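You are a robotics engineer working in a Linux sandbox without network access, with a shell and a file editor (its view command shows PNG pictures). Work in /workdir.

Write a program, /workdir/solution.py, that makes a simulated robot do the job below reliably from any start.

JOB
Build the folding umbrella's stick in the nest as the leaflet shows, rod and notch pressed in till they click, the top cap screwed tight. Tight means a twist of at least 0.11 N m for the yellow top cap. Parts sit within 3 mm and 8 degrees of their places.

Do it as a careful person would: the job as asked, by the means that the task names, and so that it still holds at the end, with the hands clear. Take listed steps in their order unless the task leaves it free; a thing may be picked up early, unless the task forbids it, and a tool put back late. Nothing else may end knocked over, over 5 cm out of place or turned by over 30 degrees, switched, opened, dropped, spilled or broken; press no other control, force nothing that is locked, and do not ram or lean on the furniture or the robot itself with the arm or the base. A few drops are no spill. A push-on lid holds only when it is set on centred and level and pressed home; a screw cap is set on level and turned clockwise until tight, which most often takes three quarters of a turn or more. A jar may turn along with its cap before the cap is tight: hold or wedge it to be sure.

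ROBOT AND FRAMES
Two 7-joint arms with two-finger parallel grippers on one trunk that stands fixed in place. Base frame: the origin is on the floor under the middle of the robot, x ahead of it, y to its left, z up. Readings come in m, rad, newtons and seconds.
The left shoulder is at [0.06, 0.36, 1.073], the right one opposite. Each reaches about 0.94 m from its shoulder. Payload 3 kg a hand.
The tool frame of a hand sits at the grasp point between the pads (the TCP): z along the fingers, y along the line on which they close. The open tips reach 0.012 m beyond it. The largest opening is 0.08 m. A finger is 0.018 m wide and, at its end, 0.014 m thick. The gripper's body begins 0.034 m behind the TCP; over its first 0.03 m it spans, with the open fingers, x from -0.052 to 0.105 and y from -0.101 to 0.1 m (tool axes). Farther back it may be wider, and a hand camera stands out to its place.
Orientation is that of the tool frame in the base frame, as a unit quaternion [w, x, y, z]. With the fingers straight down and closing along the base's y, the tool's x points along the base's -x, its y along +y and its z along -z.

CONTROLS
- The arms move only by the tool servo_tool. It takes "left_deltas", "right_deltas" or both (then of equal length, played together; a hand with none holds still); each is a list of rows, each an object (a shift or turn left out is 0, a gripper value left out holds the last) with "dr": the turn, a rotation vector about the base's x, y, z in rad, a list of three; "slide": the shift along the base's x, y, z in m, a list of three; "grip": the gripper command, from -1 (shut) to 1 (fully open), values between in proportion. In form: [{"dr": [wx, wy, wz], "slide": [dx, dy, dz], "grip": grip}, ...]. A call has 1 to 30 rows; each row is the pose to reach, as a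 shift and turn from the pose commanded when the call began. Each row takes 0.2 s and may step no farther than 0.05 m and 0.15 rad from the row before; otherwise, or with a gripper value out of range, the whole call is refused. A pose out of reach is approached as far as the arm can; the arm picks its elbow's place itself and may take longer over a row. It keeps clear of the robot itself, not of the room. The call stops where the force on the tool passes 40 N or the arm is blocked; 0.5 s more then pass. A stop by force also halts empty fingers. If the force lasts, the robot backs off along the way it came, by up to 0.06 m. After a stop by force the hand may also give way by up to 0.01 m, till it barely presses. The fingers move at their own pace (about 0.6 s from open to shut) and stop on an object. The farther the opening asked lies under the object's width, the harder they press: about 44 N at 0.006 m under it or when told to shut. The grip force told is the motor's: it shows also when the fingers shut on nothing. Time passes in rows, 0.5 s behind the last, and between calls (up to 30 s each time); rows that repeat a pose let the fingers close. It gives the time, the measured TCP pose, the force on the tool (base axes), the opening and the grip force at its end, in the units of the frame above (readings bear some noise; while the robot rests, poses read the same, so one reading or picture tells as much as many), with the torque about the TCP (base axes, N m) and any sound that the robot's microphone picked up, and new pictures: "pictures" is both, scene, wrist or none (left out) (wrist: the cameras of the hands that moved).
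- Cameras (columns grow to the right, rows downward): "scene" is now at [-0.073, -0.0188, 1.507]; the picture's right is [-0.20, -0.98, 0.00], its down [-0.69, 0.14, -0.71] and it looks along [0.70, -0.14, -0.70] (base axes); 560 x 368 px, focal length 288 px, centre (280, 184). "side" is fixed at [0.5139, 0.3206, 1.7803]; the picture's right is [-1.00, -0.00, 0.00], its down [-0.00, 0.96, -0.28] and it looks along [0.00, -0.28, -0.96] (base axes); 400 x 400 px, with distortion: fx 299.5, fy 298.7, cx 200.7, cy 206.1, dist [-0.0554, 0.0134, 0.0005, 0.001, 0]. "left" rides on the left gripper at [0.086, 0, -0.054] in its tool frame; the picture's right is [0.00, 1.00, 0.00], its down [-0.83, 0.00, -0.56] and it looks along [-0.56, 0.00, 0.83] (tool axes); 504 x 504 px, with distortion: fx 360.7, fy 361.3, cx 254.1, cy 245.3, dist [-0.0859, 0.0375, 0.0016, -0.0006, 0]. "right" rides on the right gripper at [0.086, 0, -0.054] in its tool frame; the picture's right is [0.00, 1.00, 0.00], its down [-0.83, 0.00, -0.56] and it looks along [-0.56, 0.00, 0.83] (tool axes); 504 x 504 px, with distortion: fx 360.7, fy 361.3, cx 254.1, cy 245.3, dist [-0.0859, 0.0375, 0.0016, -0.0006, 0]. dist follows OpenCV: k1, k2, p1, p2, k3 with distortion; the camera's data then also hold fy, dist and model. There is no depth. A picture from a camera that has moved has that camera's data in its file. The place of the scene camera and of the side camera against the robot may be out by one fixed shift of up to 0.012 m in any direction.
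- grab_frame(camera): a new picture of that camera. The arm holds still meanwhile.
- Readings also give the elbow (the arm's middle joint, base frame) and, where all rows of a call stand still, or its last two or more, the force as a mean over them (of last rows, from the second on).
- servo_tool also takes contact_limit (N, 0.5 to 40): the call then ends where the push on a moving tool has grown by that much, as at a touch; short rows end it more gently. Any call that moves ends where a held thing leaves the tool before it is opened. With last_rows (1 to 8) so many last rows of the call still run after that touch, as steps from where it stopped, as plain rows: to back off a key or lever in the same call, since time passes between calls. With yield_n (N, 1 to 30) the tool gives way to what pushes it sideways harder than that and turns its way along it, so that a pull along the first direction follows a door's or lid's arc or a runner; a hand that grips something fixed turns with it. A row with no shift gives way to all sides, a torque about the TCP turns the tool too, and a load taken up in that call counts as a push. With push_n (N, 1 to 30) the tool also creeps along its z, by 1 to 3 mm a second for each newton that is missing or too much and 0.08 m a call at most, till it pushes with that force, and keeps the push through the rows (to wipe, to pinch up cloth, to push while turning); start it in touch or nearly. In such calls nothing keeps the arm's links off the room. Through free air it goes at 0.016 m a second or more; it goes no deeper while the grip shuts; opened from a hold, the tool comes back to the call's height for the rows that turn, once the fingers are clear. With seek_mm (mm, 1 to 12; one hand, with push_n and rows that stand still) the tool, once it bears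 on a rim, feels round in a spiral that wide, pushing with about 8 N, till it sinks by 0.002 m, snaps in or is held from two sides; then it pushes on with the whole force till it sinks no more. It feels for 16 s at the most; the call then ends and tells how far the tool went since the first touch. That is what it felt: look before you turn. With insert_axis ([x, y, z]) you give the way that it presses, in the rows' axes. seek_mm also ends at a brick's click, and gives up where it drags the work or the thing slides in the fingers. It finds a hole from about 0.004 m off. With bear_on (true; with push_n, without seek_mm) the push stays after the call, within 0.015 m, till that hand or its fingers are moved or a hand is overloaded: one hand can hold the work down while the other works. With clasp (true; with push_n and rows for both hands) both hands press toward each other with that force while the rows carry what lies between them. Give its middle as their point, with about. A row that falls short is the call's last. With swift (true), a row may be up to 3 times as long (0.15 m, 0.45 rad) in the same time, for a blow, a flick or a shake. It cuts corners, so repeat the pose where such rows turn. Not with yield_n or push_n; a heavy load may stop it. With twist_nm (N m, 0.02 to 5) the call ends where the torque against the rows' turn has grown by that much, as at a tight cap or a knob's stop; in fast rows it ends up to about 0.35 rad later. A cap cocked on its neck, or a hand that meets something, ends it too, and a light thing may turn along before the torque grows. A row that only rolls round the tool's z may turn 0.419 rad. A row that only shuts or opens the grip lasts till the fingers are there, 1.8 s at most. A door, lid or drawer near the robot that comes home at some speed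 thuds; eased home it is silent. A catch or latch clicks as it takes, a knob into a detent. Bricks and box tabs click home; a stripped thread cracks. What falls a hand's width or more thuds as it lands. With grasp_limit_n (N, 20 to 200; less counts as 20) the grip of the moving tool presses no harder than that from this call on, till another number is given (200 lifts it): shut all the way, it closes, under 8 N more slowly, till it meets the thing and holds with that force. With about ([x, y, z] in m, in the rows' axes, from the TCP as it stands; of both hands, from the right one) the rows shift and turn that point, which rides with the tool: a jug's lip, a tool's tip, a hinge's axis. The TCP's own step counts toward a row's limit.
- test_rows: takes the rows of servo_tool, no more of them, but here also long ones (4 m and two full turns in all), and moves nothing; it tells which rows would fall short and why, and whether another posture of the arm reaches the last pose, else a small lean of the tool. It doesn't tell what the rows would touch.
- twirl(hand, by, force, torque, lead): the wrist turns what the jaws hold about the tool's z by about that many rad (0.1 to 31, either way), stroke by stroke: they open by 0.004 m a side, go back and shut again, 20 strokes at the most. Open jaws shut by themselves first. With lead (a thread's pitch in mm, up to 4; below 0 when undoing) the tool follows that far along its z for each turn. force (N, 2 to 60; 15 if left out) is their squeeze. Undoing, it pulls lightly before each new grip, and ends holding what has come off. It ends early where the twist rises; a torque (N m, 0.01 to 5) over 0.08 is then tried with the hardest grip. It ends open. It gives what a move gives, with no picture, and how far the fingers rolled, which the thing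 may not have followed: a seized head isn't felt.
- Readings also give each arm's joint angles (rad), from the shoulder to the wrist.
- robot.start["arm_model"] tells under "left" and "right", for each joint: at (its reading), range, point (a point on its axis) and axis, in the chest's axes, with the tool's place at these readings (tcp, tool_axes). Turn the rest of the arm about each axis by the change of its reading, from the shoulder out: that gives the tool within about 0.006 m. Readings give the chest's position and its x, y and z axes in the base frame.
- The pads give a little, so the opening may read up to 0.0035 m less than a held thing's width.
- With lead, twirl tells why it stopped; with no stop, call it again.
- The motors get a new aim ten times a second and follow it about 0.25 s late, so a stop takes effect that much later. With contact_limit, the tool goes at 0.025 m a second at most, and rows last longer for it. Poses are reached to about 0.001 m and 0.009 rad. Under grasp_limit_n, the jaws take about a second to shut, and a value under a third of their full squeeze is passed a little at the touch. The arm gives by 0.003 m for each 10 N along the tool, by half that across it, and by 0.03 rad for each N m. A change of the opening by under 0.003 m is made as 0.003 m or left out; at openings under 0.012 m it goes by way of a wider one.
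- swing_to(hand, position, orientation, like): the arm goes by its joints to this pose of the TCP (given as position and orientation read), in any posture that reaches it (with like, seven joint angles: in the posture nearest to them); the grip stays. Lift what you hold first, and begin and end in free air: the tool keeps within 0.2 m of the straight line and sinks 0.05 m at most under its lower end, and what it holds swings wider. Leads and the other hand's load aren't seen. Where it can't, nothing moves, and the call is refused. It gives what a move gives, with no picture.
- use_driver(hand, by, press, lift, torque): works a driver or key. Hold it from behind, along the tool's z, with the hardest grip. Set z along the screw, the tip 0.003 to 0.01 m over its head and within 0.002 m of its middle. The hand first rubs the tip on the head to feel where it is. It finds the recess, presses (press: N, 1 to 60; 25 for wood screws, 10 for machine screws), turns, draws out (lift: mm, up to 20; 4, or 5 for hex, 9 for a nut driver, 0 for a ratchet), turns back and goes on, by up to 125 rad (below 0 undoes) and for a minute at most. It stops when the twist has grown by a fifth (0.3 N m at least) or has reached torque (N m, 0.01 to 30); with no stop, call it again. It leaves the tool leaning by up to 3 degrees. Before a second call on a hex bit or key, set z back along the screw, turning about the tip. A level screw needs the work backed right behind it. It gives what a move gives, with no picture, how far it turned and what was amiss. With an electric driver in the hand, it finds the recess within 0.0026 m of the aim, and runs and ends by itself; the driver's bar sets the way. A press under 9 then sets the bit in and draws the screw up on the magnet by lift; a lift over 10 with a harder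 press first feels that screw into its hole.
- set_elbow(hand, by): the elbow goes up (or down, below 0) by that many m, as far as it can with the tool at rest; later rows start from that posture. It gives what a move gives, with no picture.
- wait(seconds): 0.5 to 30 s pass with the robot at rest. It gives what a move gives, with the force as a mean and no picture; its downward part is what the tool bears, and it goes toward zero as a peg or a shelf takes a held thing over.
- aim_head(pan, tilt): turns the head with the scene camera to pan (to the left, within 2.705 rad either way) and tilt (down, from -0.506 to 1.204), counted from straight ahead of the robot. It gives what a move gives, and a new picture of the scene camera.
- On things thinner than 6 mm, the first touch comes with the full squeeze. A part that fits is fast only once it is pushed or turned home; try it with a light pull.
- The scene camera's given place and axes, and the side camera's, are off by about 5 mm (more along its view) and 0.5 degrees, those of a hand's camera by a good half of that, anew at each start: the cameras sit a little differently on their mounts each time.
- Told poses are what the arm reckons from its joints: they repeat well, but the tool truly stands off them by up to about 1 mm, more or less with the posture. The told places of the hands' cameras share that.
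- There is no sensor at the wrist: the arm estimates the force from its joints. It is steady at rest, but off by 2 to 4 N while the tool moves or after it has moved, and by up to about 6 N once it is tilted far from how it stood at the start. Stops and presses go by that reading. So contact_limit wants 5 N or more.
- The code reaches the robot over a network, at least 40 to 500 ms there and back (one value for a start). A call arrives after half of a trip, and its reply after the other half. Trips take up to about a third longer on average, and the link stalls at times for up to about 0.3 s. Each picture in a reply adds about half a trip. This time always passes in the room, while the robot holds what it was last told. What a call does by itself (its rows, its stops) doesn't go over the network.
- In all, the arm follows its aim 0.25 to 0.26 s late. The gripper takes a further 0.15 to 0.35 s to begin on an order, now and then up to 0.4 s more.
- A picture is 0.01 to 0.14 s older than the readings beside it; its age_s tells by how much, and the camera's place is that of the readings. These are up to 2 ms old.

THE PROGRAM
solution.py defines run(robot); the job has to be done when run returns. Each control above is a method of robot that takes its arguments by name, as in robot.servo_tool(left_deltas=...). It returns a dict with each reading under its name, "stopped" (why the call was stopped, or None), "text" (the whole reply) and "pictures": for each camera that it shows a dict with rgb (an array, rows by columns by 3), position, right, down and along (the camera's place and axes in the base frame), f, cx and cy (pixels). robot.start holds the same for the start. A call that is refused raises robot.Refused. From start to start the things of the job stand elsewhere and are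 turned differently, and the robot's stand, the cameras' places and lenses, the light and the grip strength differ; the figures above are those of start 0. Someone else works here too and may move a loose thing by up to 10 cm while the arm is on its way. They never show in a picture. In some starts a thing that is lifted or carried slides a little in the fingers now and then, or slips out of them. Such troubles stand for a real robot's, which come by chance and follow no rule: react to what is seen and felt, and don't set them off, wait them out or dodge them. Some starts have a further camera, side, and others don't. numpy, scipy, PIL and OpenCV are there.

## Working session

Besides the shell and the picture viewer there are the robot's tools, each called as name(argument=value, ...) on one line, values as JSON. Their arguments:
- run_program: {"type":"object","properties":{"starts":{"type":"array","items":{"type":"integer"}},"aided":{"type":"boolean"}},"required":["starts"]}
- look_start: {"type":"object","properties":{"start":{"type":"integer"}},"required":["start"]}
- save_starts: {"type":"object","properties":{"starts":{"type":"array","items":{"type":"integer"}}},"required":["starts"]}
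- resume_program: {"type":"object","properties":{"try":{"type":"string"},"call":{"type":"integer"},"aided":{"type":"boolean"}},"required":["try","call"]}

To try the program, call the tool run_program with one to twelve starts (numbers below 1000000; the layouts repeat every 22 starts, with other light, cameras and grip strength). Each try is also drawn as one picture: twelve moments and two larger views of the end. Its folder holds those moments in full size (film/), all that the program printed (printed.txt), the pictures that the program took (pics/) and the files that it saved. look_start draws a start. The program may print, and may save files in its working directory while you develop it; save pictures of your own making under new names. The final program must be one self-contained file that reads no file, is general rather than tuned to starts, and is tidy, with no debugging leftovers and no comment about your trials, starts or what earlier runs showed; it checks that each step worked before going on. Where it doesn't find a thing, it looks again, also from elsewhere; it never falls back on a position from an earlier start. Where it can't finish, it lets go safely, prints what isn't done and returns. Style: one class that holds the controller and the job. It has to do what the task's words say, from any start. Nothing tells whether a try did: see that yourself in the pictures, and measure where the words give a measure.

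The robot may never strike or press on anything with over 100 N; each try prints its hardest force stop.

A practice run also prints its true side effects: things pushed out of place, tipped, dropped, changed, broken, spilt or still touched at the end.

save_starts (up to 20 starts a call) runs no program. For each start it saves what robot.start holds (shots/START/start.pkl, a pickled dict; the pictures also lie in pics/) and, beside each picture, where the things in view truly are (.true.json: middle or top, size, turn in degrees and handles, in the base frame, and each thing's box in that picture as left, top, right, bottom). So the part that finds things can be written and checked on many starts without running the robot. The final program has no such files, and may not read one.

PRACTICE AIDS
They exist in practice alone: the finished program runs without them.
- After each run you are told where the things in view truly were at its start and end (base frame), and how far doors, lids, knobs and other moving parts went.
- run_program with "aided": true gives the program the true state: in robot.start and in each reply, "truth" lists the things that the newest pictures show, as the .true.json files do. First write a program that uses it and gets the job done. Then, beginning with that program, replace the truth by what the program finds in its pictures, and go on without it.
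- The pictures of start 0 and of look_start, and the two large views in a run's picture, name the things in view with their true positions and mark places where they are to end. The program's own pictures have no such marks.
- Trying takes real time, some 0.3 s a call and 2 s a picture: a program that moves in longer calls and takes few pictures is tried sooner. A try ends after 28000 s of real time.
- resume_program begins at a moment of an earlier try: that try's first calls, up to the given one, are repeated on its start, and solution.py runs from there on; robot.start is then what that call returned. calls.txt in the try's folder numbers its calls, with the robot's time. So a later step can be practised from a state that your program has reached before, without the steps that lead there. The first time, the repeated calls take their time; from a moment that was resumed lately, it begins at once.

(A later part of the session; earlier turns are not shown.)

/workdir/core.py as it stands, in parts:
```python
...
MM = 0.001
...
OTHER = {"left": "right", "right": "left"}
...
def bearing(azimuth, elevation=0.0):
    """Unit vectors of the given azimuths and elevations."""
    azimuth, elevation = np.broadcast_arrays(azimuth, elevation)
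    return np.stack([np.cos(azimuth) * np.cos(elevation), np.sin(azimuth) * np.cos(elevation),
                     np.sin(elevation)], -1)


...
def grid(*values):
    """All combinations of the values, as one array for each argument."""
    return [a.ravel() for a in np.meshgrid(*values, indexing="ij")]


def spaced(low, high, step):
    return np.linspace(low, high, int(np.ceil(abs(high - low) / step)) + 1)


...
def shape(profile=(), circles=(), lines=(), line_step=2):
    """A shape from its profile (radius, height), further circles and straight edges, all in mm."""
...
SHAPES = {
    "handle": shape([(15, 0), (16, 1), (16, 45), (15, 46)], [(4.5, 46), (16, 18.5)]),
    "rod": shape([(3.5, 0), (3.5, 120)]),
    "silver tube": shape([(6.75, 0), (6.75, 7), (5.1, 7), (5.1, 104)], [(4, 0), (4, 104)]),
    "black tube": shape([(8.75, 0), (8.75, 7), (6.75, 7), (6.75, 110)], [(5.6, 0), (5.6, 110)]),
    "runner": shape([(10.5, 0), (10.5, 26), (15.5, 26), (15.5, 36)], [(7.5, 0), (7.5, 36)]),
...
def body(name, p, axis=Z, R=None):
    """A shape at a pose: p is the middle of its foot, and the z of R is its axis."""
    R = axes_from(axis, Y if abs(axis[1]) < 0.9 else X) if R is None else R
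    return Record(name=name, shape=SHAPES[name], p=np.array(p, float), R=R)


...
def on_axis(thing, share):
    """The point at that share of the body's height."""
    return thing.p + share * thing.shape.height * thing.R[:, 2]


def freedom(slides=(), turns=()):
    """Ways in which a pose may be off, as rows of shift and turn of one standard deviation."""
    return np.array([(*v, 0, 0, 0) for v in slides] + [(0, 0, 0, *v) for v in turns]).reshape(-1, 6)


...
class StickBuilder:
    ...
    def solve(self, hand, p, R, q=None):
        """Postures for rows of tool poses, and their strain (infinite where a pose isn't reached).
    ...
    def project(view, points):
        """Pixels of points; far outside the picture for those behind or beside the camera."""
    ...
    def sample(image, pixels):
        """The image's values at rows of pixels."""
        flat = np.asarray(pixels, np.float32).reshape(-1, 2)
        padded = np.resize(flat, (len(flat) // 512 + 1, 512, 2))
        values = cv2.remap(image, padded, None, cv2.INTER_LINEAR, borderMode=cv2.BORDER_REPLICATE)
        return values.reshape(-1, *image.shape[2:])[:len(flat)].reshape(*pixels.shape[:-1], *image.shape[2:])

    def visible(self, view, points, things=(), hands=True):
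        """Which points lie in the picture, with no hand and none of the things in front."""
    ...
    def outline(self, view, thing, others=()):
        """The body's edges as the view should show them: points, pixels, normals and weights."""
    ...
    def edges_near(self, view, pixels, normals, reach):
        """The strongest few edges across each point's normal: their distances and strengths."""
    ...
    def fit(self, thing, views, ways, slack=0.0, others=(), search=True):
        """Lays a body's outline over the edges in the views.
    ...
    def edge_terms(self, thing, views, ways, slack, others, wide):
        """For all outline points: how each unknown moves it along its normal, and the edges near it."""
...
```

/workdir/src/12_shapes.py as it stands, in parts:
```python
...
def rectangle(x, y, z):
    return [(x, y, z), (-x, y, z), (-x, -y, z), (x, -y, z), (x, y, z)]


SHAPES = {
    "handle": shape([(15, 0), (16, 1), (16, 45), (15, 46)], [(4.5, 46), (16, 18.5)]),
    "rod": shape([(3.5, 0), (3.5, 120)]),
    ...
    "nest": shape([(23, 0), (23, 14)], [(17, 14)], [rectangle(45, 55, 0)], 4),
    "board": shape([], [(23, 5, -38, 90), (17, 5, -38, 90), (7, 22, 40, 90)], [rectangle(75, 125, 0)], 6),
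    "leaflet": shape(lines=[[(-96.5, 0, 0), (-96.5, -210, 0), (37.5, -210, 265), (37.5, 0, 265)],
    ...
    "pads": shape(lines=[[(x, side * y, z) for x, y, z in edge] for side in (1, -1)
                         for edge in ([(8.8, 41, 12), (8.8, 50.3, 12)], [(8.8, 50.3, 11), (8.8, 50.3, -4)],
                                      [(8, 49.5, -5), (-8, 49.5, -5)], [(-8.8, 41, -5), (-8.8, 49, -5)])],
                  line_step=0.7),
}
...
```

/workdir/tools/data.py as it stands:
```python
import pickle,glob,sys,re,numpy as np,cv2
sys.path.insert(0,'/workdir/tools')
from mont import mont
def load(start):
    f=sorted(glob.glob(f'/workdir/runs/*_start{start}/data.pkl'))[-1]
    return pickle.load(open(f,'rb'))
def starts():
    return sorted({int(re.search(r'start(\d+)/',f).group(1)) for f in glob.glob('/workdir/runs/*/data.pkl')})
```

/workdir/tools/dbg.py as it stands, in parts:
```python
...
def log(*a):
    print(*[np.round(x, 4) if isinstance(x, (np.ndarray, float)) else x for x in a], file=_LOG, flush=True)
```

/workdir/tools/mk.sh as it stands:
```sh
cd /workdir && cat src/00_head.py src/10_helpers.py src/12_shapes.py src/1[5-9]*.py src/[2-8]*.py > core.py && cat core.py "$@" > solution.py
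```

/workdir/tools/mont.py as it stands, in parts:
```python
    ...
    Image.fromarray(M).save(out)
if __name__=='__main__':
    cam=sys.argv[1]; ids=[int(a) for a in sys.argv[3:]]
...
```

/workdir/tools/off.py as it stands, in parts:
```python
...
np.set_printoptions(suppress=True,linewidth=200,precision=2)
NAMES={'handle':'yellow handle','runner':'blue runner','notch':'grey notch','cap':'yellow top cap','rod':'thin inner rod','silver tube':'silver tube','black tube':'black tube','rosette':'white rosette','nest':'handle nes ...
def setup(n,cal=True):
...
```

```bash
cd /workdir && cat > tools/dims.py <<'E'
from off import *
def truebody(t,name):
    return body(name,np.array(t['centre'])-Z*SHAPES[name].height/2)
def dims(name,cases):
    S=SHAPES[name]; rz=np.column_stack([np.hypot(*S.marks[:,:2].T),S.marks[:,2]]).round(5)
    u,c=np.unique(rz,axis=0,return_counts=True); circ=u[c>=12]; nb=len(S.bands); m=2*len(circ)+nb
    H=np.eye(m)/1.5**2; g=np.zeros(m); cnt=np.zeros(m); sup=[]
    for b,t,vs,ways in cases:
        t=b.fit(t,vs,ways,1.5); sup.append(t.support)
        vs=[Record(**{**vars(v),'offset':o}) for v,o in zip(vs,t.offsets)]
        sl,fo,st,w=b.edge_terms(t,vs,ways,np.full(len(vs),1.5),(),False); K=[]
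        for v in vs:
            P,px,n,_=b.outline(v,t); L=(P-t.p)@t.R; r=np.hypot(L[:,0],L[:,1]); rad=(L*[1,1,0]/r[:,None])@t.R.T
            dr=np.sum((b.project(v,P+rad*1e-4)-px)*n,1)*10; dz=np.sum((b.project(v,P+t.R[:,2]*1e-4)-px)*n,1)*10
            k=np.zeros((len(P),m)); done=np.zeros(len(P),bool)
            for i,(cr,cz) in enumerate(circ):
                on=(abs(r-cr)<2e-5)&(abs(L[:,2]-cz)<2e-5); k[on,2*i]=dr[on]; k[on,2*i+1]=dz[on]; done|=on
            for i,(r0,z0,r1,z1) in enumerate(S.bands):
                on=~done&(L[:,2]>z0)&(L[:,2]<z1)&(r<max(r0,r1)+1e-4); k[on,2*len(circ)+i]=dr[on]
            K.append(k)
        K=np.vstack(K); pull=st*np.exp(-.5*(fo/1.3)**2); j=pull.argmax(1); d=fo[np.arange(len(j)),j]; W=w*pull.max(1)
        A=np.hstack([K,sl]); N=(A.T*W)@A; N[m:,m:]+=np.eye(sl.shape[1]); rhs=A.T@(W*d)
        X=N[:m,m:]@np.linalg.inv(N[m:,m:]); H+=N[:m,:m]-X@N[m:,:m]; g+=rhs[:m]-X@rhs[m:]; cnt+=(K!=0).T@W
    x=np.linalg.solve(H,g); print(name,'support',np.array(sup))
    for i,c in enumerate(circ): print('   circle',c*1000,'->',c*1000+x[2*i:2*i+2],int(cnt[2*i]))
    for i,c in enumerate(S.bands): print('   band',c*1000,'dr',x[2*len(circ)+i].round(2),int(cnt[2*len(circ)+i]))
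if __name__=='__main__':
    D=[setup(n) for n in starts()]
    for name in sys.argv[1:]:
        cases=[]
        for d,b,V in D:
            vs=[v for v in V if v.tag==NAMES[name]]
            if not vs: continue
            t=vs[-1].truth[NAMES[name]]
            if t.get('tilt',0)>1: continue
            T=truebody(t,name)
            if name=='nest': T=body(name,[*t['centre'][:2],.738])
            if len(vs)==1: vs+=[v for v in V if v.tag not in ('survey',NAMES[name]) and b.visible(v,np.array([on_axis(T,0),on_axis(T,1)])).all()][-4:]
            cases.append((b,T,vs,freedom(np.diag([1.5,1.5,1.])*MM)))
        dims(name,cases)
E
cd tools && python dims.py nest handle runner notch cap rosette rod "silver tube" "black tube"
```

```text
nest support [0.42 0.4  0.43 0.4  0.44 0.45 0.42 0.41 0.44 0.41]
   circle [17. 14.] -> [16.92 13.21] 1205
   circle [23.  0.] -> [23.5   0.26] 354
   circle [23. 14.] -> [23.53 13.91] 799
   band [23.  0. 23. 14.] dr 0.23 143
handle support [0.59 0.56 0.56 0.58 0.54 0.56 0.61 0.56]
   circle [ 4.5 46. ] -> [ 5.06 45.97] 253
   circle [15.  0.] -> [15.06 -0.06] 0
   circle [15. 46.] -> [15.26 45.9 ] 913
   circle [16.  1.] -> [16.06  1.47] 443
   circle [16.  18.5] -> [16.04 18.79] 149
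   circle [16. 45.] -> [16.09 44.84] 1059
   band [15.  0. 16.  1.] dr 0.0 0
   band [16.  1. 16. 45.] dr 0.06 656
   band [16. 45. 15. 46.] dr 0.0 0
runner support [0.48 0.56 0.57 0.54 0.53 0.56 0.48 0.49 0.54 0.5 ]
   circle [7.5 0. ] -> [7.5 0. ] 0
   circle [ 7.5 36. ] -> [ 6.96 36.39] 606
   circle [10.5  0. ] -> [10.39 -0.08] 433
   circle [10.5 26. ] -> [10.5 26. ] 0
   circle [15.5 26. ] -> [15.39 26.25] 386
   circle [15.5 36. ] -> [15.57 35.94] 967
   band [10.5  0.  10.5 26. ] dr -0.16 167
   band [15.5 26.  15.5 36. ] dr 0.06 215
notch support [0.45 0.21 0.48 0.44 0.39]
   circle [ 2.5 18. ] -> [ 2.68 17.98] 38
   circle [ 2.5 30. ] -> [ 2.13 30.04] 52
   circle [7.5 0. ] -> [7.5 0. ] 0
   circle [10.  0.] -> [ 9.91 -0.13] 61
   circle [10. 10.] -> [10. 10.] 0
   circle [15.5 10. ] -> [15.45  9.82] 199
   circle [15.5 18. ] -> [15.66 17.98] 418
   band [10.  0. 10. 10.] dr -0.36 0
   band [15.5 10.  15.5 18. ] dr 0.04 55
   band [ 2.5 18.   2.5 30. ] dr 0.29 75
cap support [0.51 0.43 0.23 0.5  0.5  0.46 0.52 0.48 0.5  0.47]
   circle [3. 0.] -> [3. 0.] 0
   circle [ 9. 17.] -> [ 9.6  16.77] 538
   circle [12.5  0. ] -> [12.12 -0.21] 250
   circle [12.5 12. ] -> [12.45 12.02] 813
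   band [12.5  0.  12.5 12. ] dr -0.08 160
   band [12.5 12.   9.  17. ] dr 0.29 65
rosette support [0.61 0.62 0.57 0.56 0.61 0.59 0.61 0.64 0.56]
   circle [3.5 0. ] -> [3.5 0. ] 0
   circle [3.5 4. ] -> [3.95 4.01] 378
   circle [18.5  0. ] -> [18.43  0.05] 685
   circle [18.5  4. ] -> [18.72  3.74] 1844
   band [18.5  0.  18.5  4. ] dr 0.16 90
rod support [0.46 0.6  0.5  0.51 0.64 0.54 0.55 0.58 0.55 0.52]
   circle [3.5 0. ] -> [ 3.43 -0.2 ] 31
   circle [  3.5 120. ] -> [  3.57 120.03] 251
   band [  3.5   0.    3.5 120. ] dr 0.03 2208
silver tube support [0.56 0.51 0.61 0.48 0.62 0.55 0.61 0.55 0.61 0.53]
   circle [4. 0.] -> [4. 0.] 0
   circle [  4. 104.] -> [  3.85 104.26] 490
   circle [5.1 7. ] -> [4.91 6.91] 196
   circle [  5.1 104. ] -> [  5.06 104.06] 635
   circle [6.75 0.  ] -> [ 6.53 -0.43] 238
   circle [6.75 7.  ] -> [6.75 6.97] 493
   band [6.75 0.   6.75 7.  ] dr -0.07 71
   band [  5.1   7.    5.1 104. ] dr -0.05 2099
black tube support [0.54 0.61 0.64 0.56 0.59 0.51 0.6  0.59 0.59 0.48]
   circle [5.6 0. ] -> [5.6 0. ] 0
   circle [  5.6 110. ] -> [  5.57 110.42] 473
   circle [6.75 7.  ] -> [6.6  7.28] 248
   circle [  6.75 110.  ] -> [  6.65 110.1 ] 576
   circle [8.75 0.  ] -> [ 8.64 -0.12] 445
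   circle [8.75 7.  ] -> [8.76 7.59] 483
   band [8.75 0.   8.75 7.  ] dr 0.01 108
   band [  6.75   7.     6.75 110.  ] dr -0.2 2470
```

```bash
cd /workdir && python - <<'E'
s=open('src/12_shapes.py').read()
a=s.index('    "handle": shape'); b=s.index('    "board": shape')
s=s[:a]+'''    "handle": shape([(15, 0), (16, 1.3), (16, 44.8), (15.2, 46)], [(5, 46), (16, 18.8)]),
    "rod": shape([(3.5, 0), (3.5, 120)]),
    "silver tube": shape([(6.7, 0), (6.7, 7), (5, 7), (5, 104)], [(3.9, 0), (3.9, 104)]),
    "black tube": shape([(8.7, 0), (8.7, 7.3), (6.6, 7.3), (6.6, 110)], [(5.5, 0), (5.5, 110)]),
    "runner": shape([(10.4, 0), (10.4, 26.2), (15.5, 26.2), (15.5, 36)], [(7, 0), (7, 36)]),
    "notch": shape([(9.8, 0), (9.8, 10), (15.5, 10), (15.5, 18), (2.5, 18), (2.5, 30)], [(7, 0)]),
    "rosette": shape([(18.6, 0), (18.6, 4)], [(3.9, 0), (3.9, 4)]),
    "cap": shape([(12.4, 0), (12.4, 12), (9.6, 16.8)], [(3, 0)]),
    "nest": shape([(23.5, 0), (23.5, 14)], [(17, 13.4)], [rectangle(45, 55, 0)], 4),
'''+s[b:]
open('src/12_shapes.py','w').write(s)
E
sh tools/mk.sh; cat > tools/bias.py <<'E'
from off import *
rows=[];E=[]
for n in starts():
    d,b,V=setup(n)
    E+= [b.arms[h].eye+b.arms[h].eye_error-[.086,0,-.054] for h in OTHER]
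    for v in V:
        t=v.truth.get('handle nest')
        if not t: continue
        T=body('nest',[*t['centre'][:2],.738]); px=b.project(v,T.p)
        if np.abs(px-250).max()>170: continue
        f=b.fit(T,[v],freedom(np.eye(3)*3*MM))
        if f.support<.3: continue
        rows.append((n,v.hand,v.hands[list(OTHER).index(v.hand)],T.p,f.p-T.p,f.doubt[:3,:3]))
print('mount errors mean',np.mean(E,0)*1000,'sd',np.std(E,0)*1000)
keys=sorted({r[:2] for r in rows}); m=3+6*len(keys); H=np.zeros((m,m)); g=np.zeros(m); AA=[]
for n,h,(p,R,_),P,e,C in rows:
    k=3+6*keys.index((n,h)); A=np.zeros((3,m)); A[:,:3]=R; A[:,k:k+3]=np.eye(3); A[:,k+3:k+6]=np.cross(R.T,P-p).T
    W=np.linalg.inv(C*3+np.eye(3)*.0003**2); H+=A.T@W@A; g+=A.T@W@e; AA.append(A)
H+=np.diag([1/.01**2]*3+([1/.001**2]*3+[1/.004**2]*3)*len(keys)); x=np.linalg.solve(H,g)
print(len(rows),'bias',x[:3]*1000,'+-',np.sqrt(np.diag(np.linalg.inv(H)))[:3]*1000)
for i,k in enumerate(keys): print(k,x[3+6*i:6+6*i]*1000,np.degrees(x[6+6*i:9+6*i]))
print('resid',np.std([r[4]-A@x for r,A in zip(rows,AA)],0)*1000)
E
cd tools && python bias.py
```

```text
mount errors mean [1.83 0.1  0.04] sd [1.84 1.82 2.93]
83 bias [ 0.99 -0.02  0.64] +- [0.09 0.09 0.15]
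(1, 'left') [ 0.63 -0.23 -0.66] [ 0.07  0.17 -0.04]
(2, 'left') [-0.17 -0.66 -0.61] [0.04 0.21 0.  ]
(2, 'right') [ 0.37  0.39 -0.16] [-0.05  0.28  0.17]
(3, 'left') [-0.59 -0.22  0.15] [0.12 0.05 0.01]
(3, 'right') [-0.15  0.38 -0.16] [0.05 0.01 0.01]
(4, 'left') [ 0.22  0.02 -0.21] [0.18 0.25 0.  ]
(5, 'left') [-0.22 -0.04 -0.83] [-0.1  -0.1   0.16]
(5, 'right') [-0.01  0.53 -0.23] [0.1  0.01 0.06]
(6, 'left') [-0.11  1.13  0.02] [ 0.01  0.14 -0.12]
(6, 'right') [0.19 0.   0.09] [ 0.2  -0.21  0.15]
(7, 'left') [ 0.22 -0.26  0.08] [0.15 0.13 0.1 ]
(7, 'right') [-0.52  0.56 -0.43] [ 0.13 -0.17 -0.06]
(9, 'left') [ 0.56 -0.38 -0.28] [0.01 0.4  0.13]
(12, 'left') [-0.17 -0.28 -0.36] [0.08 0.06 0.2 ]
(12, 'right') [-0.13  0.41 -0.45] [ 0.05 -0.06 -0.02]
(14, 'left') [ 0.13 -0.21 -0.94] [ 0.08 -0.01  0.04]
(14, 'right') [ 0.15  0.1  -0.56] [0.12 0.14 0.17]
(15, 'left') [-0.17  0.07 -0.92] [-0.07  0.35 -0.01]
(15, 'right') [-0.29  0.29 -0.38] [ 0.14  0.08 -0.02]
(19, 'left') [-0.45 -0.55 -0.13] [0.24 0.02 0.04]
(19, 'right') [-0.82  0.29 -0.16] [ 0.02 -0.22 -0.08]
(20, 'left') [-0.68  0.03 -0.6 ] [ 0.05  0.19 -0.08]
(20, 'right') [-0.54  0.43 -0.43] [ 0.1  -0.15 -0.03]
resid [0.37 0.46 0.97]
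```

```bash
cd /workdir/tools && python - <<'E'
from off import *
import core
from scipy.optimize import minimize
cases=[]
for n in starts():
    d,b,V=setup(n)
    for h in OTHER:
        v=[v for v in V if v.hand==h][-1]; p,R,_=v.hands[list(OTHER).index(h)]
        v.p=v.p-R@np.array([1.1,0,.6])*MM; cases.append((b,v,p,R))
def resid(edge):
    out=[]
    for b,v,p,R in cases:
        t=body('pads',p,R=R); t.shape=shape(lines=[[(x,s*y,z) for x,y,z in edge] for s in (1,-1)],line_step=.7)
        _,px,nn,w=b.outline(v,t); fo,st=b.edges_near(v,px,nn,7)
        sgn=np.sign(nn@np.array([0,1.])) if abs(edge[0][1]-edge[1][1])>1 else np.sign(nn[:,0]*(px[:,0]-250))
        out.append(np.median(fo[:,0]*sgn))
    return np.median(out).round(2),np.std(out).round(2)
for z in (10,10.5,11,11.5): print('tip',z,resid([(8.8,42,z),(8.8,48,z)]))
for y in (49.5,49.8,50.1): print('A',y,resid([(8.8,y,9),(8.8,y,-4)]))
for z in (-5,-5.5,-6,-6.5): print('rear',z,resid([(-8.8,41,z),(-8.8,48,z)]))
for y in (48.7,49,49.3): print('B',y,resid([(7,y,-6),(-7,y,-6)]))
E
```

```text
tip 10 (np.float64(3.47), np.float64(0.33))
tip 10.5 (np.float64(4.85), np.float64(0.35))
tip 11 (np.float64(5.86), np.float64(1.36))
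tip 11.5 (np.float64(0.31), np.float64(1.86))
A 49.5 (np.float64(0.44), np.float64(0.18))
A 49.8 (np.float64(-0.57), np.float64(0.18))
A 50.1 (np.float64(-1.56), np.float64(0.2))
rear -5 (np.float64(4.76), np.float64(0.38))
rear -5.5 (np.float64(2.94), np.float64(0.26))
rear -6 (np.float64(1.13), np.float64(0.38))
rear -6.5 (np.float64(-0.63), np.float64(0.44))
B 48.7 (np.float64(0.98), np.float64(0.12))
B 49 (np.float64(-0.02), np.float64(0.13))
B 49.3 (np.float64(-0.99), np.float64(0.15))
```

```bash
cd /workdir && python - <<'E'
s=open('src/12_shapes.py').read()
a=s.index('                         for edge in (['); b=s.index('                  line_step=0.7)')
s=s[:a]+'''                         for edge in ([(8.8, 41, 8.8), (8.8, 49, 8.8)], [(8.8, 49.6, 8), (8.8, 49.6, -5.5)],
                                      [(8, 49, -6.3), (-8, 49, -6.3)], [(-8.8, 41, -6.3), (-8.8, 48, -6.3)])],
'''+s[b:]
open('src/12_shapes.py','w').write(s)
E
sh tools/mk.sh; cd tools; python bias.py | head -2; python - <<'E'
from off import *
import matplotlib
E
python - <<'E'
from off import *
# colour statistics relative to wood
out={}
def feat(rgb):
    L=np.log(rgb+4); return np.stack([L[...,0]-L[...,1],L[...,2]-L[...,1],L.mean(-1)],-1)
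for n in starts():
    d,b,V=setup(n)
    nest=np.array(d['T']['handle nest']['centre'])
    for v in V:
        F=feat(v.rgb)
        G=np.column_stack(grid(spaced(-.15,.12,.006),spaced(-.5,.07,.006),[-.016]))+nest
        G=G[b.visible(v,G)]
        if len(G)<200: continue
        f=b.sample(F,b.project(v,G)); wood=np.median(f,0)
        out.setdefault('woodabs',[]).append(wood)
        ok=np.linalg.norm((f-wood)[:,:2],axis=1)<.25
        out.setdefault('wood',[]).extend((f-wood)[ok][::40])
        for name,k in NAMES.items():
            t=v.truth.get(k)
            if not t or name in('board',) or (v.tag!=k and v.tag!='survey'): continue
            c=np.array(t['centre'])
            if name=='nest': P=c+np.column_stack(grid([-.035,.035],[-.04,0,.04],[.002]))
            elif name=='rosette': P=c+.011*bearing(np.arange(6))
            elif name=='leaflet': P=c+np.column_stack(grid([-.0295],spaced(-.2,-.1,.02),[0]))
            else: P=c+b.random.normal(size=(12,3))*(.003 if name not in('rod','silver tube','black tube') else .0005)
            P=P[b.visible(v,P)]
            if len(P): out.setdefault(name,[]).extend(b.sample(F,b.project(v,P))-wood)
        p,R,_=v.hands[list(OTHER).index(v.hand)]
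        out.setdefault('finger',[]).append(b.sample(F,b.project(v,np.array([p+R@[0,.053,-.012]])))[0]-wood)
for k,a in out.items():
    a=np.array(a); print(f'{k:12s}',len(a),*[np.percentile(a[:,i],[2,10,50,90,98]) for i in range(3)])
E
```

```text
mount errors mean [ 0.77  0.1  -0.72] sd [1.82 1.79 2.89]
82 bias [-0.06 -0.02 -0.12] +- [0.09 0.09 0.15]
woodabs      290 [0.17 0.2  0.25 0.29 0.31] [-0.41 -0.39 -0.34 -0.29 -0.26] [4.34 4.45 4.63 4.84 4.95]
wood         14715 [-0.06 -0.03  0.    0.04  0.06] [-0.09 -0.05 -0.    0.03  0.13] [-0.87 -0.29  0.02  0.22  0.34]
handle       1080 [-0.05 -0.04 -0.01  0.07  0.12] [-1.58 -1.37 -0.91 -0.61 -0.44] [-0.96 -0.7  -0.08  0.15  0.26]
runner       1092 [-0.82 -0.72 -0.6  -0.28 -0.04] [0.28 0.7  0.84 0.92 1.05] [-2.21 -1.43 -0.43 -0.14 -0.  ]
notch        1175 [-0.28 -0.27 -0.25 -0.23 -0.2 ] [0.27 0.3  0.33 0.35 0.37] [-1.1  -0.53 -0.05  0.13  0.23]
cap          1130 [-0.07 -0.05 -0.02  0.02  0.05] [-1.15 -1.01 -0.78 -0.53 -0.32] [-0.62 -0.4   0.03  0.22  0.31]
rod          780 [-0.03 -0.02 -0.    0.02  0.03] [-0.15 -0.09 -0.02  0.02  0.06] [-0.44 -0.35 -0.21 -0.12 -0.06]
silver tube  780 [-0.04 -0.03 -0.01  0.02  0.03] [-0.11 -0.08 -0.02  0.02  0.06] [-1.64 -0.36 -0.17 -0.1  -0.06]
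black tube   745 [-0.14 -0.11 -0.06 -0.01  0.02] [-0.04  0.02  0.16  0.23  0.25] [-1.49 -1.22 -0.93 -0.7  -0.66]
rosette      373 [-0.24 -0.23 -0.22 -0.21 -0.2 ] [0.25 0.26 0.27 0.29 0.3 ] [0.39 0.48 0.59 0.64 0.66]
nest         434 [-0.38 -0.37 -0.35 -0.31 -0.24] [0.31 0.32 0.38 0.4  0.4 ] [-0.58 -0.44 -0.22 -0.03  0.16]
finger       290 [-0.27 -0.25 -0.23 -0.2  -0.16] [0.24 0.26 0.3  0.33 0.34] [-0.4  -0.2   0.13  0.43  0.63]
leaflet      97 [-0.21 -0.2  -0.19 -0.18 -0.02] [0.21 0.24 0.26 0.28 0.28] [0.05 0.27 0.53 0.62 0.64]Traceback (most recent call last):
  File "<stdin>", line 2, in <module>
ModuleNotFoundError: No module named 'matplotlib'
```

```bash
cd /workdir && ls && cat tools/mk.sh && cat src/00_head.py src/10_helpers.py src/12_shapes.py src/15_class.py
```

```text
core.py
pics
runs
shots
solution.py
src
start0
tools
v
cd /workdir && cat src/00_head.py src/10_helpers.py src/12_shapes.py src/1[5-9]*.py src/[2-8]*.py > core.py && cat core.py "$@" > solution.py
"""Builds the folding umbrella's stick in its nest, in the order of the leaflet.

Every part is a solid of revolution. It is found by its colour, and its pose is measured by laying
its outline over the edges in the hand cameras' pictures. Grasps, views and paths are chosen with a
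model of the arms and of what stands on the bench. While one hand holds a part over the stick, the
other looks on from the side; at the end it holds the notch while the cap is screwed on.

Lengths are in m and angles in rad, but the tables of shapes are in mm.
"""
from types import SimpleNamespace as Record

import cv2
import numpy as np
from scipy.spatial.distance import cdist
from scipy.spatial.transform import Rotation

MM = 0.001
X, Y, Z = np.eye(3)
OTHER = {"left": "right", "right": "left"}
SIDE = {"left": 1.0, "right": -1.0}
WIDE_OPEN = 0.08

# Boxes round the hand in tool axes: x, y and z from and to, then the room to keep round each.
# A finger's y counts from the face of its pad.
FINGER_BOXES = MM * np.array([(-9, 9, 0, 14.5, -5, 12, 0.5),
                              (-10, 10, 8, 20, -14, -5, 2),
                              (-10.5, 10.5, 12, 26.5, -34, -14, 2)])
HAND_BOXES = MM * np.array([(-20, 20, -103, 103, -56, -34, 4),
                            (-30, 30, -104, 104, -100, -56, 4),
                            (-52, -26, -18, 18, -78, -43, 4),
                            (68, 106, -16, 16, -80, -46, 4),
                            (25, 72, -7, 7, -100, -68, 4),
                            (-45, 45, -90, 90, -156, -100, 4)])
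PAD_MIDDLE = np.array([0.0, 0.0, 3.5 * MM])
JOINT_LEVER = np.array([1.0, 1.0, 0.8, 0.8, 0.5, 0.5, 0.3])  # how much each joint's turn moves the hand


def unit(v):
    return v / np.linalg.norm(v, axis=-1, keepdims=True)


def turn(rotvec):
    """Rotation matrices for rotation vectors."""
    return Rotation.from_rotvec(np.array(rotvec, float)).as_matrix()


def turn_between(R_from, R_to):
    """Rotation vectors, in base axes, that take one orientation to another."""
    return Rotation.from_matrix(R_to @ np.swapaxes(R_from, -1, -2)).as_rotvec()


def axes_from(z, y):
    """Orientations with the given z, and their y as near to the given one as can be."""
    z, y = np.broadcast_arrays(unit(np.asarray(z, float)), np.asarray(y, float))
    x = unit(np.cross(y, z))
    return np.stack([x, np.cross(z, x), z], -1)


def axes_along(z):
    """Some orientation with the given z."""
    return axes_from(z, np.eye(3)[np.argmin(np.abs(z))])


def bearing(azimuth, elevation=0.0):
    """Unit vectors of the given azimuths and elevations."""
    azimuth, elevation = np.broadcast_arrays(azimuth, elevation)
    return np.stack([np.cos(azimuth) * np.cos(elevation), np.sin(azimuth) * np.cos(elevation),
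                     np.sin(elevation)], -1)


def angle_between(a, b):
    return np.arccos(np.clip(np.sum(unit(a) * unit(b), -1), -1, 1))


def rotated(R, v):
    """Each vector turned by its own matrix."""
    return (R @ np.asarray(v)[..., None])[..., 0]


def grid(*values):
    """All combinations of the values, as one array for each argument."""
    return [a.ravel() for a in np.meshgrid(*values, indexing="ij")]


def spaced(low, high, step):
    return np.linspace(low, high, int(np.ceil(abs(high - low) / step)) + 1)


def balls(centres, radius):
    """Balls as rows of x, y, z and radius."""
    return np.column_stack([centres, np.broadcast_to(radius, len(centres))])


def hand_boxes(opening):
    finger = FINGER_BOXES + np.array([0, 0, 1, 1, 0, 0, 0]) * opening / 2
    mirrored = finger[:, [0, 1, 3, 2, 4, 5, 6]] * [1, 1, -1, -1, 1, 1, 1]
    return np.vstack([finger, mirrored, HAND_BOXES])


def box_skin(box, step):
    """Points on the faces of a box."""
    low, high = box[0:6:2], box[1:6:2]
    points = np.column_stack(grid(*[spaced(a, b, step) for a, b in zip(low, high)]))
    return points[np.any((points == low) | (points == high), 1)]


def circle_marks(radius, z, x=0.0, y=0.0):
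    """Points round a level circle, each with its step to the next."""
    count = int(np.clip(2 * np.pi * radius / (1.5 * MM), 12, 64))
    outward = radius * bearing((np.arange(count) + 0.5) * 2 * np.pi / count)
    return np.hstack([outward + [x, y, z], np.cross(Z, outward) * 2 * np.pi / count])


def line_marks(corners, step=2 * MM):
    """Points along a chain of straight edges, each with its step to the next."""
    marks = []
    for a, b in zip(corners, corners[1:]):
        count = int(np.ceil(np.linalg.norm(b - a) / step))
        along = np.tile((b - a) / count, (count, 1))
        marks.append(np.hstack([a + along * (np.arange(count)[:, None] + 0.5), along]))
    return np.vstack(marks)


def shape(profile=(), circles=(), lines=(), line_step=2):
    """A shape from its profile (radius, height), further circles and straight edges, all in mm."""
    profile = np.array(profile, float).reshape(-1, 2) * MM
    marks = [circle_marks(*circle) for circle in [*profile, *(np.array(c) * MM for c in circles)]]
    marks += [line_marks(np.array(corners) * MM, line_step * MM) for corners in lines]
    bands = np.array([(*a, *b) for a, b in zip(profile, profile[1:]) if b[1] > a[1]]).reshape(-1, 4)
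    return Record(marks=np.vstack(marks), bands=bands, height=profile[:, 1].max(initial=0),
                  radius=profile[:, 0].max(initial=0))


def rectangle(x, y, z):
    return [(x, y, z), (-x, y, z), (-x, -y, z), (x, -y, z), (x, y, z)]


SHAPES = {
    "handle": shape([(15, 0), (16, 1.3), (16, 44.8), (15.2, 46)], [(5, 46), (16, 18.8)]),
    "rod": shape([(3.5, 0), (3.5, 120)]),
    "silver tube": shape([(6.7, 0), (6.7, 7), (5, 7), (5, 104)], [(3.9, 0), (3.9, 104)]),
    "black tube": shape([(8.7, 0), (8.7, 7.3), (6.6, 7.3), (6.6, 110)], [(5.5, 0), (5.5, 110)]),
    "runner": shape([(10.4, 0), (10.4, 26.2), (15.5, 26.2), (15.5, 36)], [(7, 0), (7, 36)]),
    "notch": shape([(9.8, 0), (9.8, 10), (15.5, 10), (15.5, 18), (2.5, 18), (2.5, 30)], [(7, 0)]),
    "rosette": shape([(18.6, 0), (18.6, 4)], [(3.9, 0), (3.9, 4)]),
    "cap": shape([(12.4, 0), (12.4, 12), (9.6, 16.8)], [(3, 0)]),
    "nest": shape([(23.5, 0), (23.5, 14)], [(17, 13.4)], [rectangle(45, 55, 0)], 4),
    "board": shape([], [(23, 5, -38, 90), (17, 5, -38, 90), (7, 22, 40, 90)], [rectangle(75, 125, 0)], 6),
    "leaflet": shape(lines=[[(-96.5, 0, 0), (-96.5, -210, 0), (37.5, -210, 265), (37.5, 0, 265)],
                            [(-96.5, -210, 0), (96.5, -210, 0)]], line_step=8),
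    "pads": shape(lines=[[(x, side * y, z) for x, y, z in edge] for side in (1, -1)
                         for edge in ([(8.8, 41, 8.8), (8.8, 49, 8.8)], [(8.8, 49.6, 8), (8.8, 49.6, -5.5)],
                                      [(8, 49, -6.3), (-8, 49, -6.3)], [(-8.8, 41, -6.3), (-8.8, 48, -6.3)])],
                  line_step=0.7),
}


def body(name, p, axis=Z, R=None):
    """A shape at a pose: p is the middle of its foot, and the z of R is its axis."""
    R = axes_from(axis, Y if abs(axis[1]) < 0.9 else X) if R is None else R
    return Record(name=name, shape=SHAPES[name], p=np.array(p, float), R=R)


def carried(thing, p, R):
    """The body, given in a frame that stands at p, R, in the frame round it."""
    return body(thing.name, p + R @ thing.p, R=R @ thing.R)


def seen_from(thing, p, R):
    """The body in the frame that stands at p, R."""
    return body(thing.name, (thing.p - p) @ R, R=R.T @ thing.R)


def on_axis(thing, share):
    """The point at that share of the body's height."""
    return thing.p + share * thing.shape.height * thing.R[:, 2]


def freedom(slides=(), turns=()):
    """Ways in which a pose may be off, as rows of shift and turn of one standard deviation."""
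    return np.array([(*v, 0, 0, 0) for v in slides] + [(0, 0, 0, *v) for v in turns]).reshape(-1, 6)


class Trouble(Exception):
    """A step did not work out."""


class StickBuilder:
    """The controller of both arms, and the job."""

    def __init__(self, robot):
        self.robot = robot
        self.state = dict(robot.start)
        self.arms = {hand: self.read_arm_model(hand) for hand in OTHER}
        self.bench = min(self.pose(hand)[0][2] for hand in OTHER) - 0.05
        self.fixtures = np.array([[0.0, 0.0, -1.0, 0.0]])
        self.bodies = {}
        self.held = {hand: None for hand in OTHER}
        self.random = np.random.default_rng(0)

    # ---------------------------------------------------------------- readings

    def call(self, control, **arguments):
        reply = getattr(self.robot, control)(**arguments)
        self.state.update(reply)
        return reply

    def pose(self, hand):
        w, x, y, z = self.state[hand + "_orientation"]
        return np.array(self.state[hand + "_position"]), Rotation.from_quat([x, y, z, w]).as_matrix()

    def joints(self, hand):
        return np.array(self.state[hand + "_joint angles"])

    def opening(self, hand):
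        return self.state[hand + "_opening"]

    def force(self, hand):
        return np.array(self.state[hand + "_ft_force"])
```

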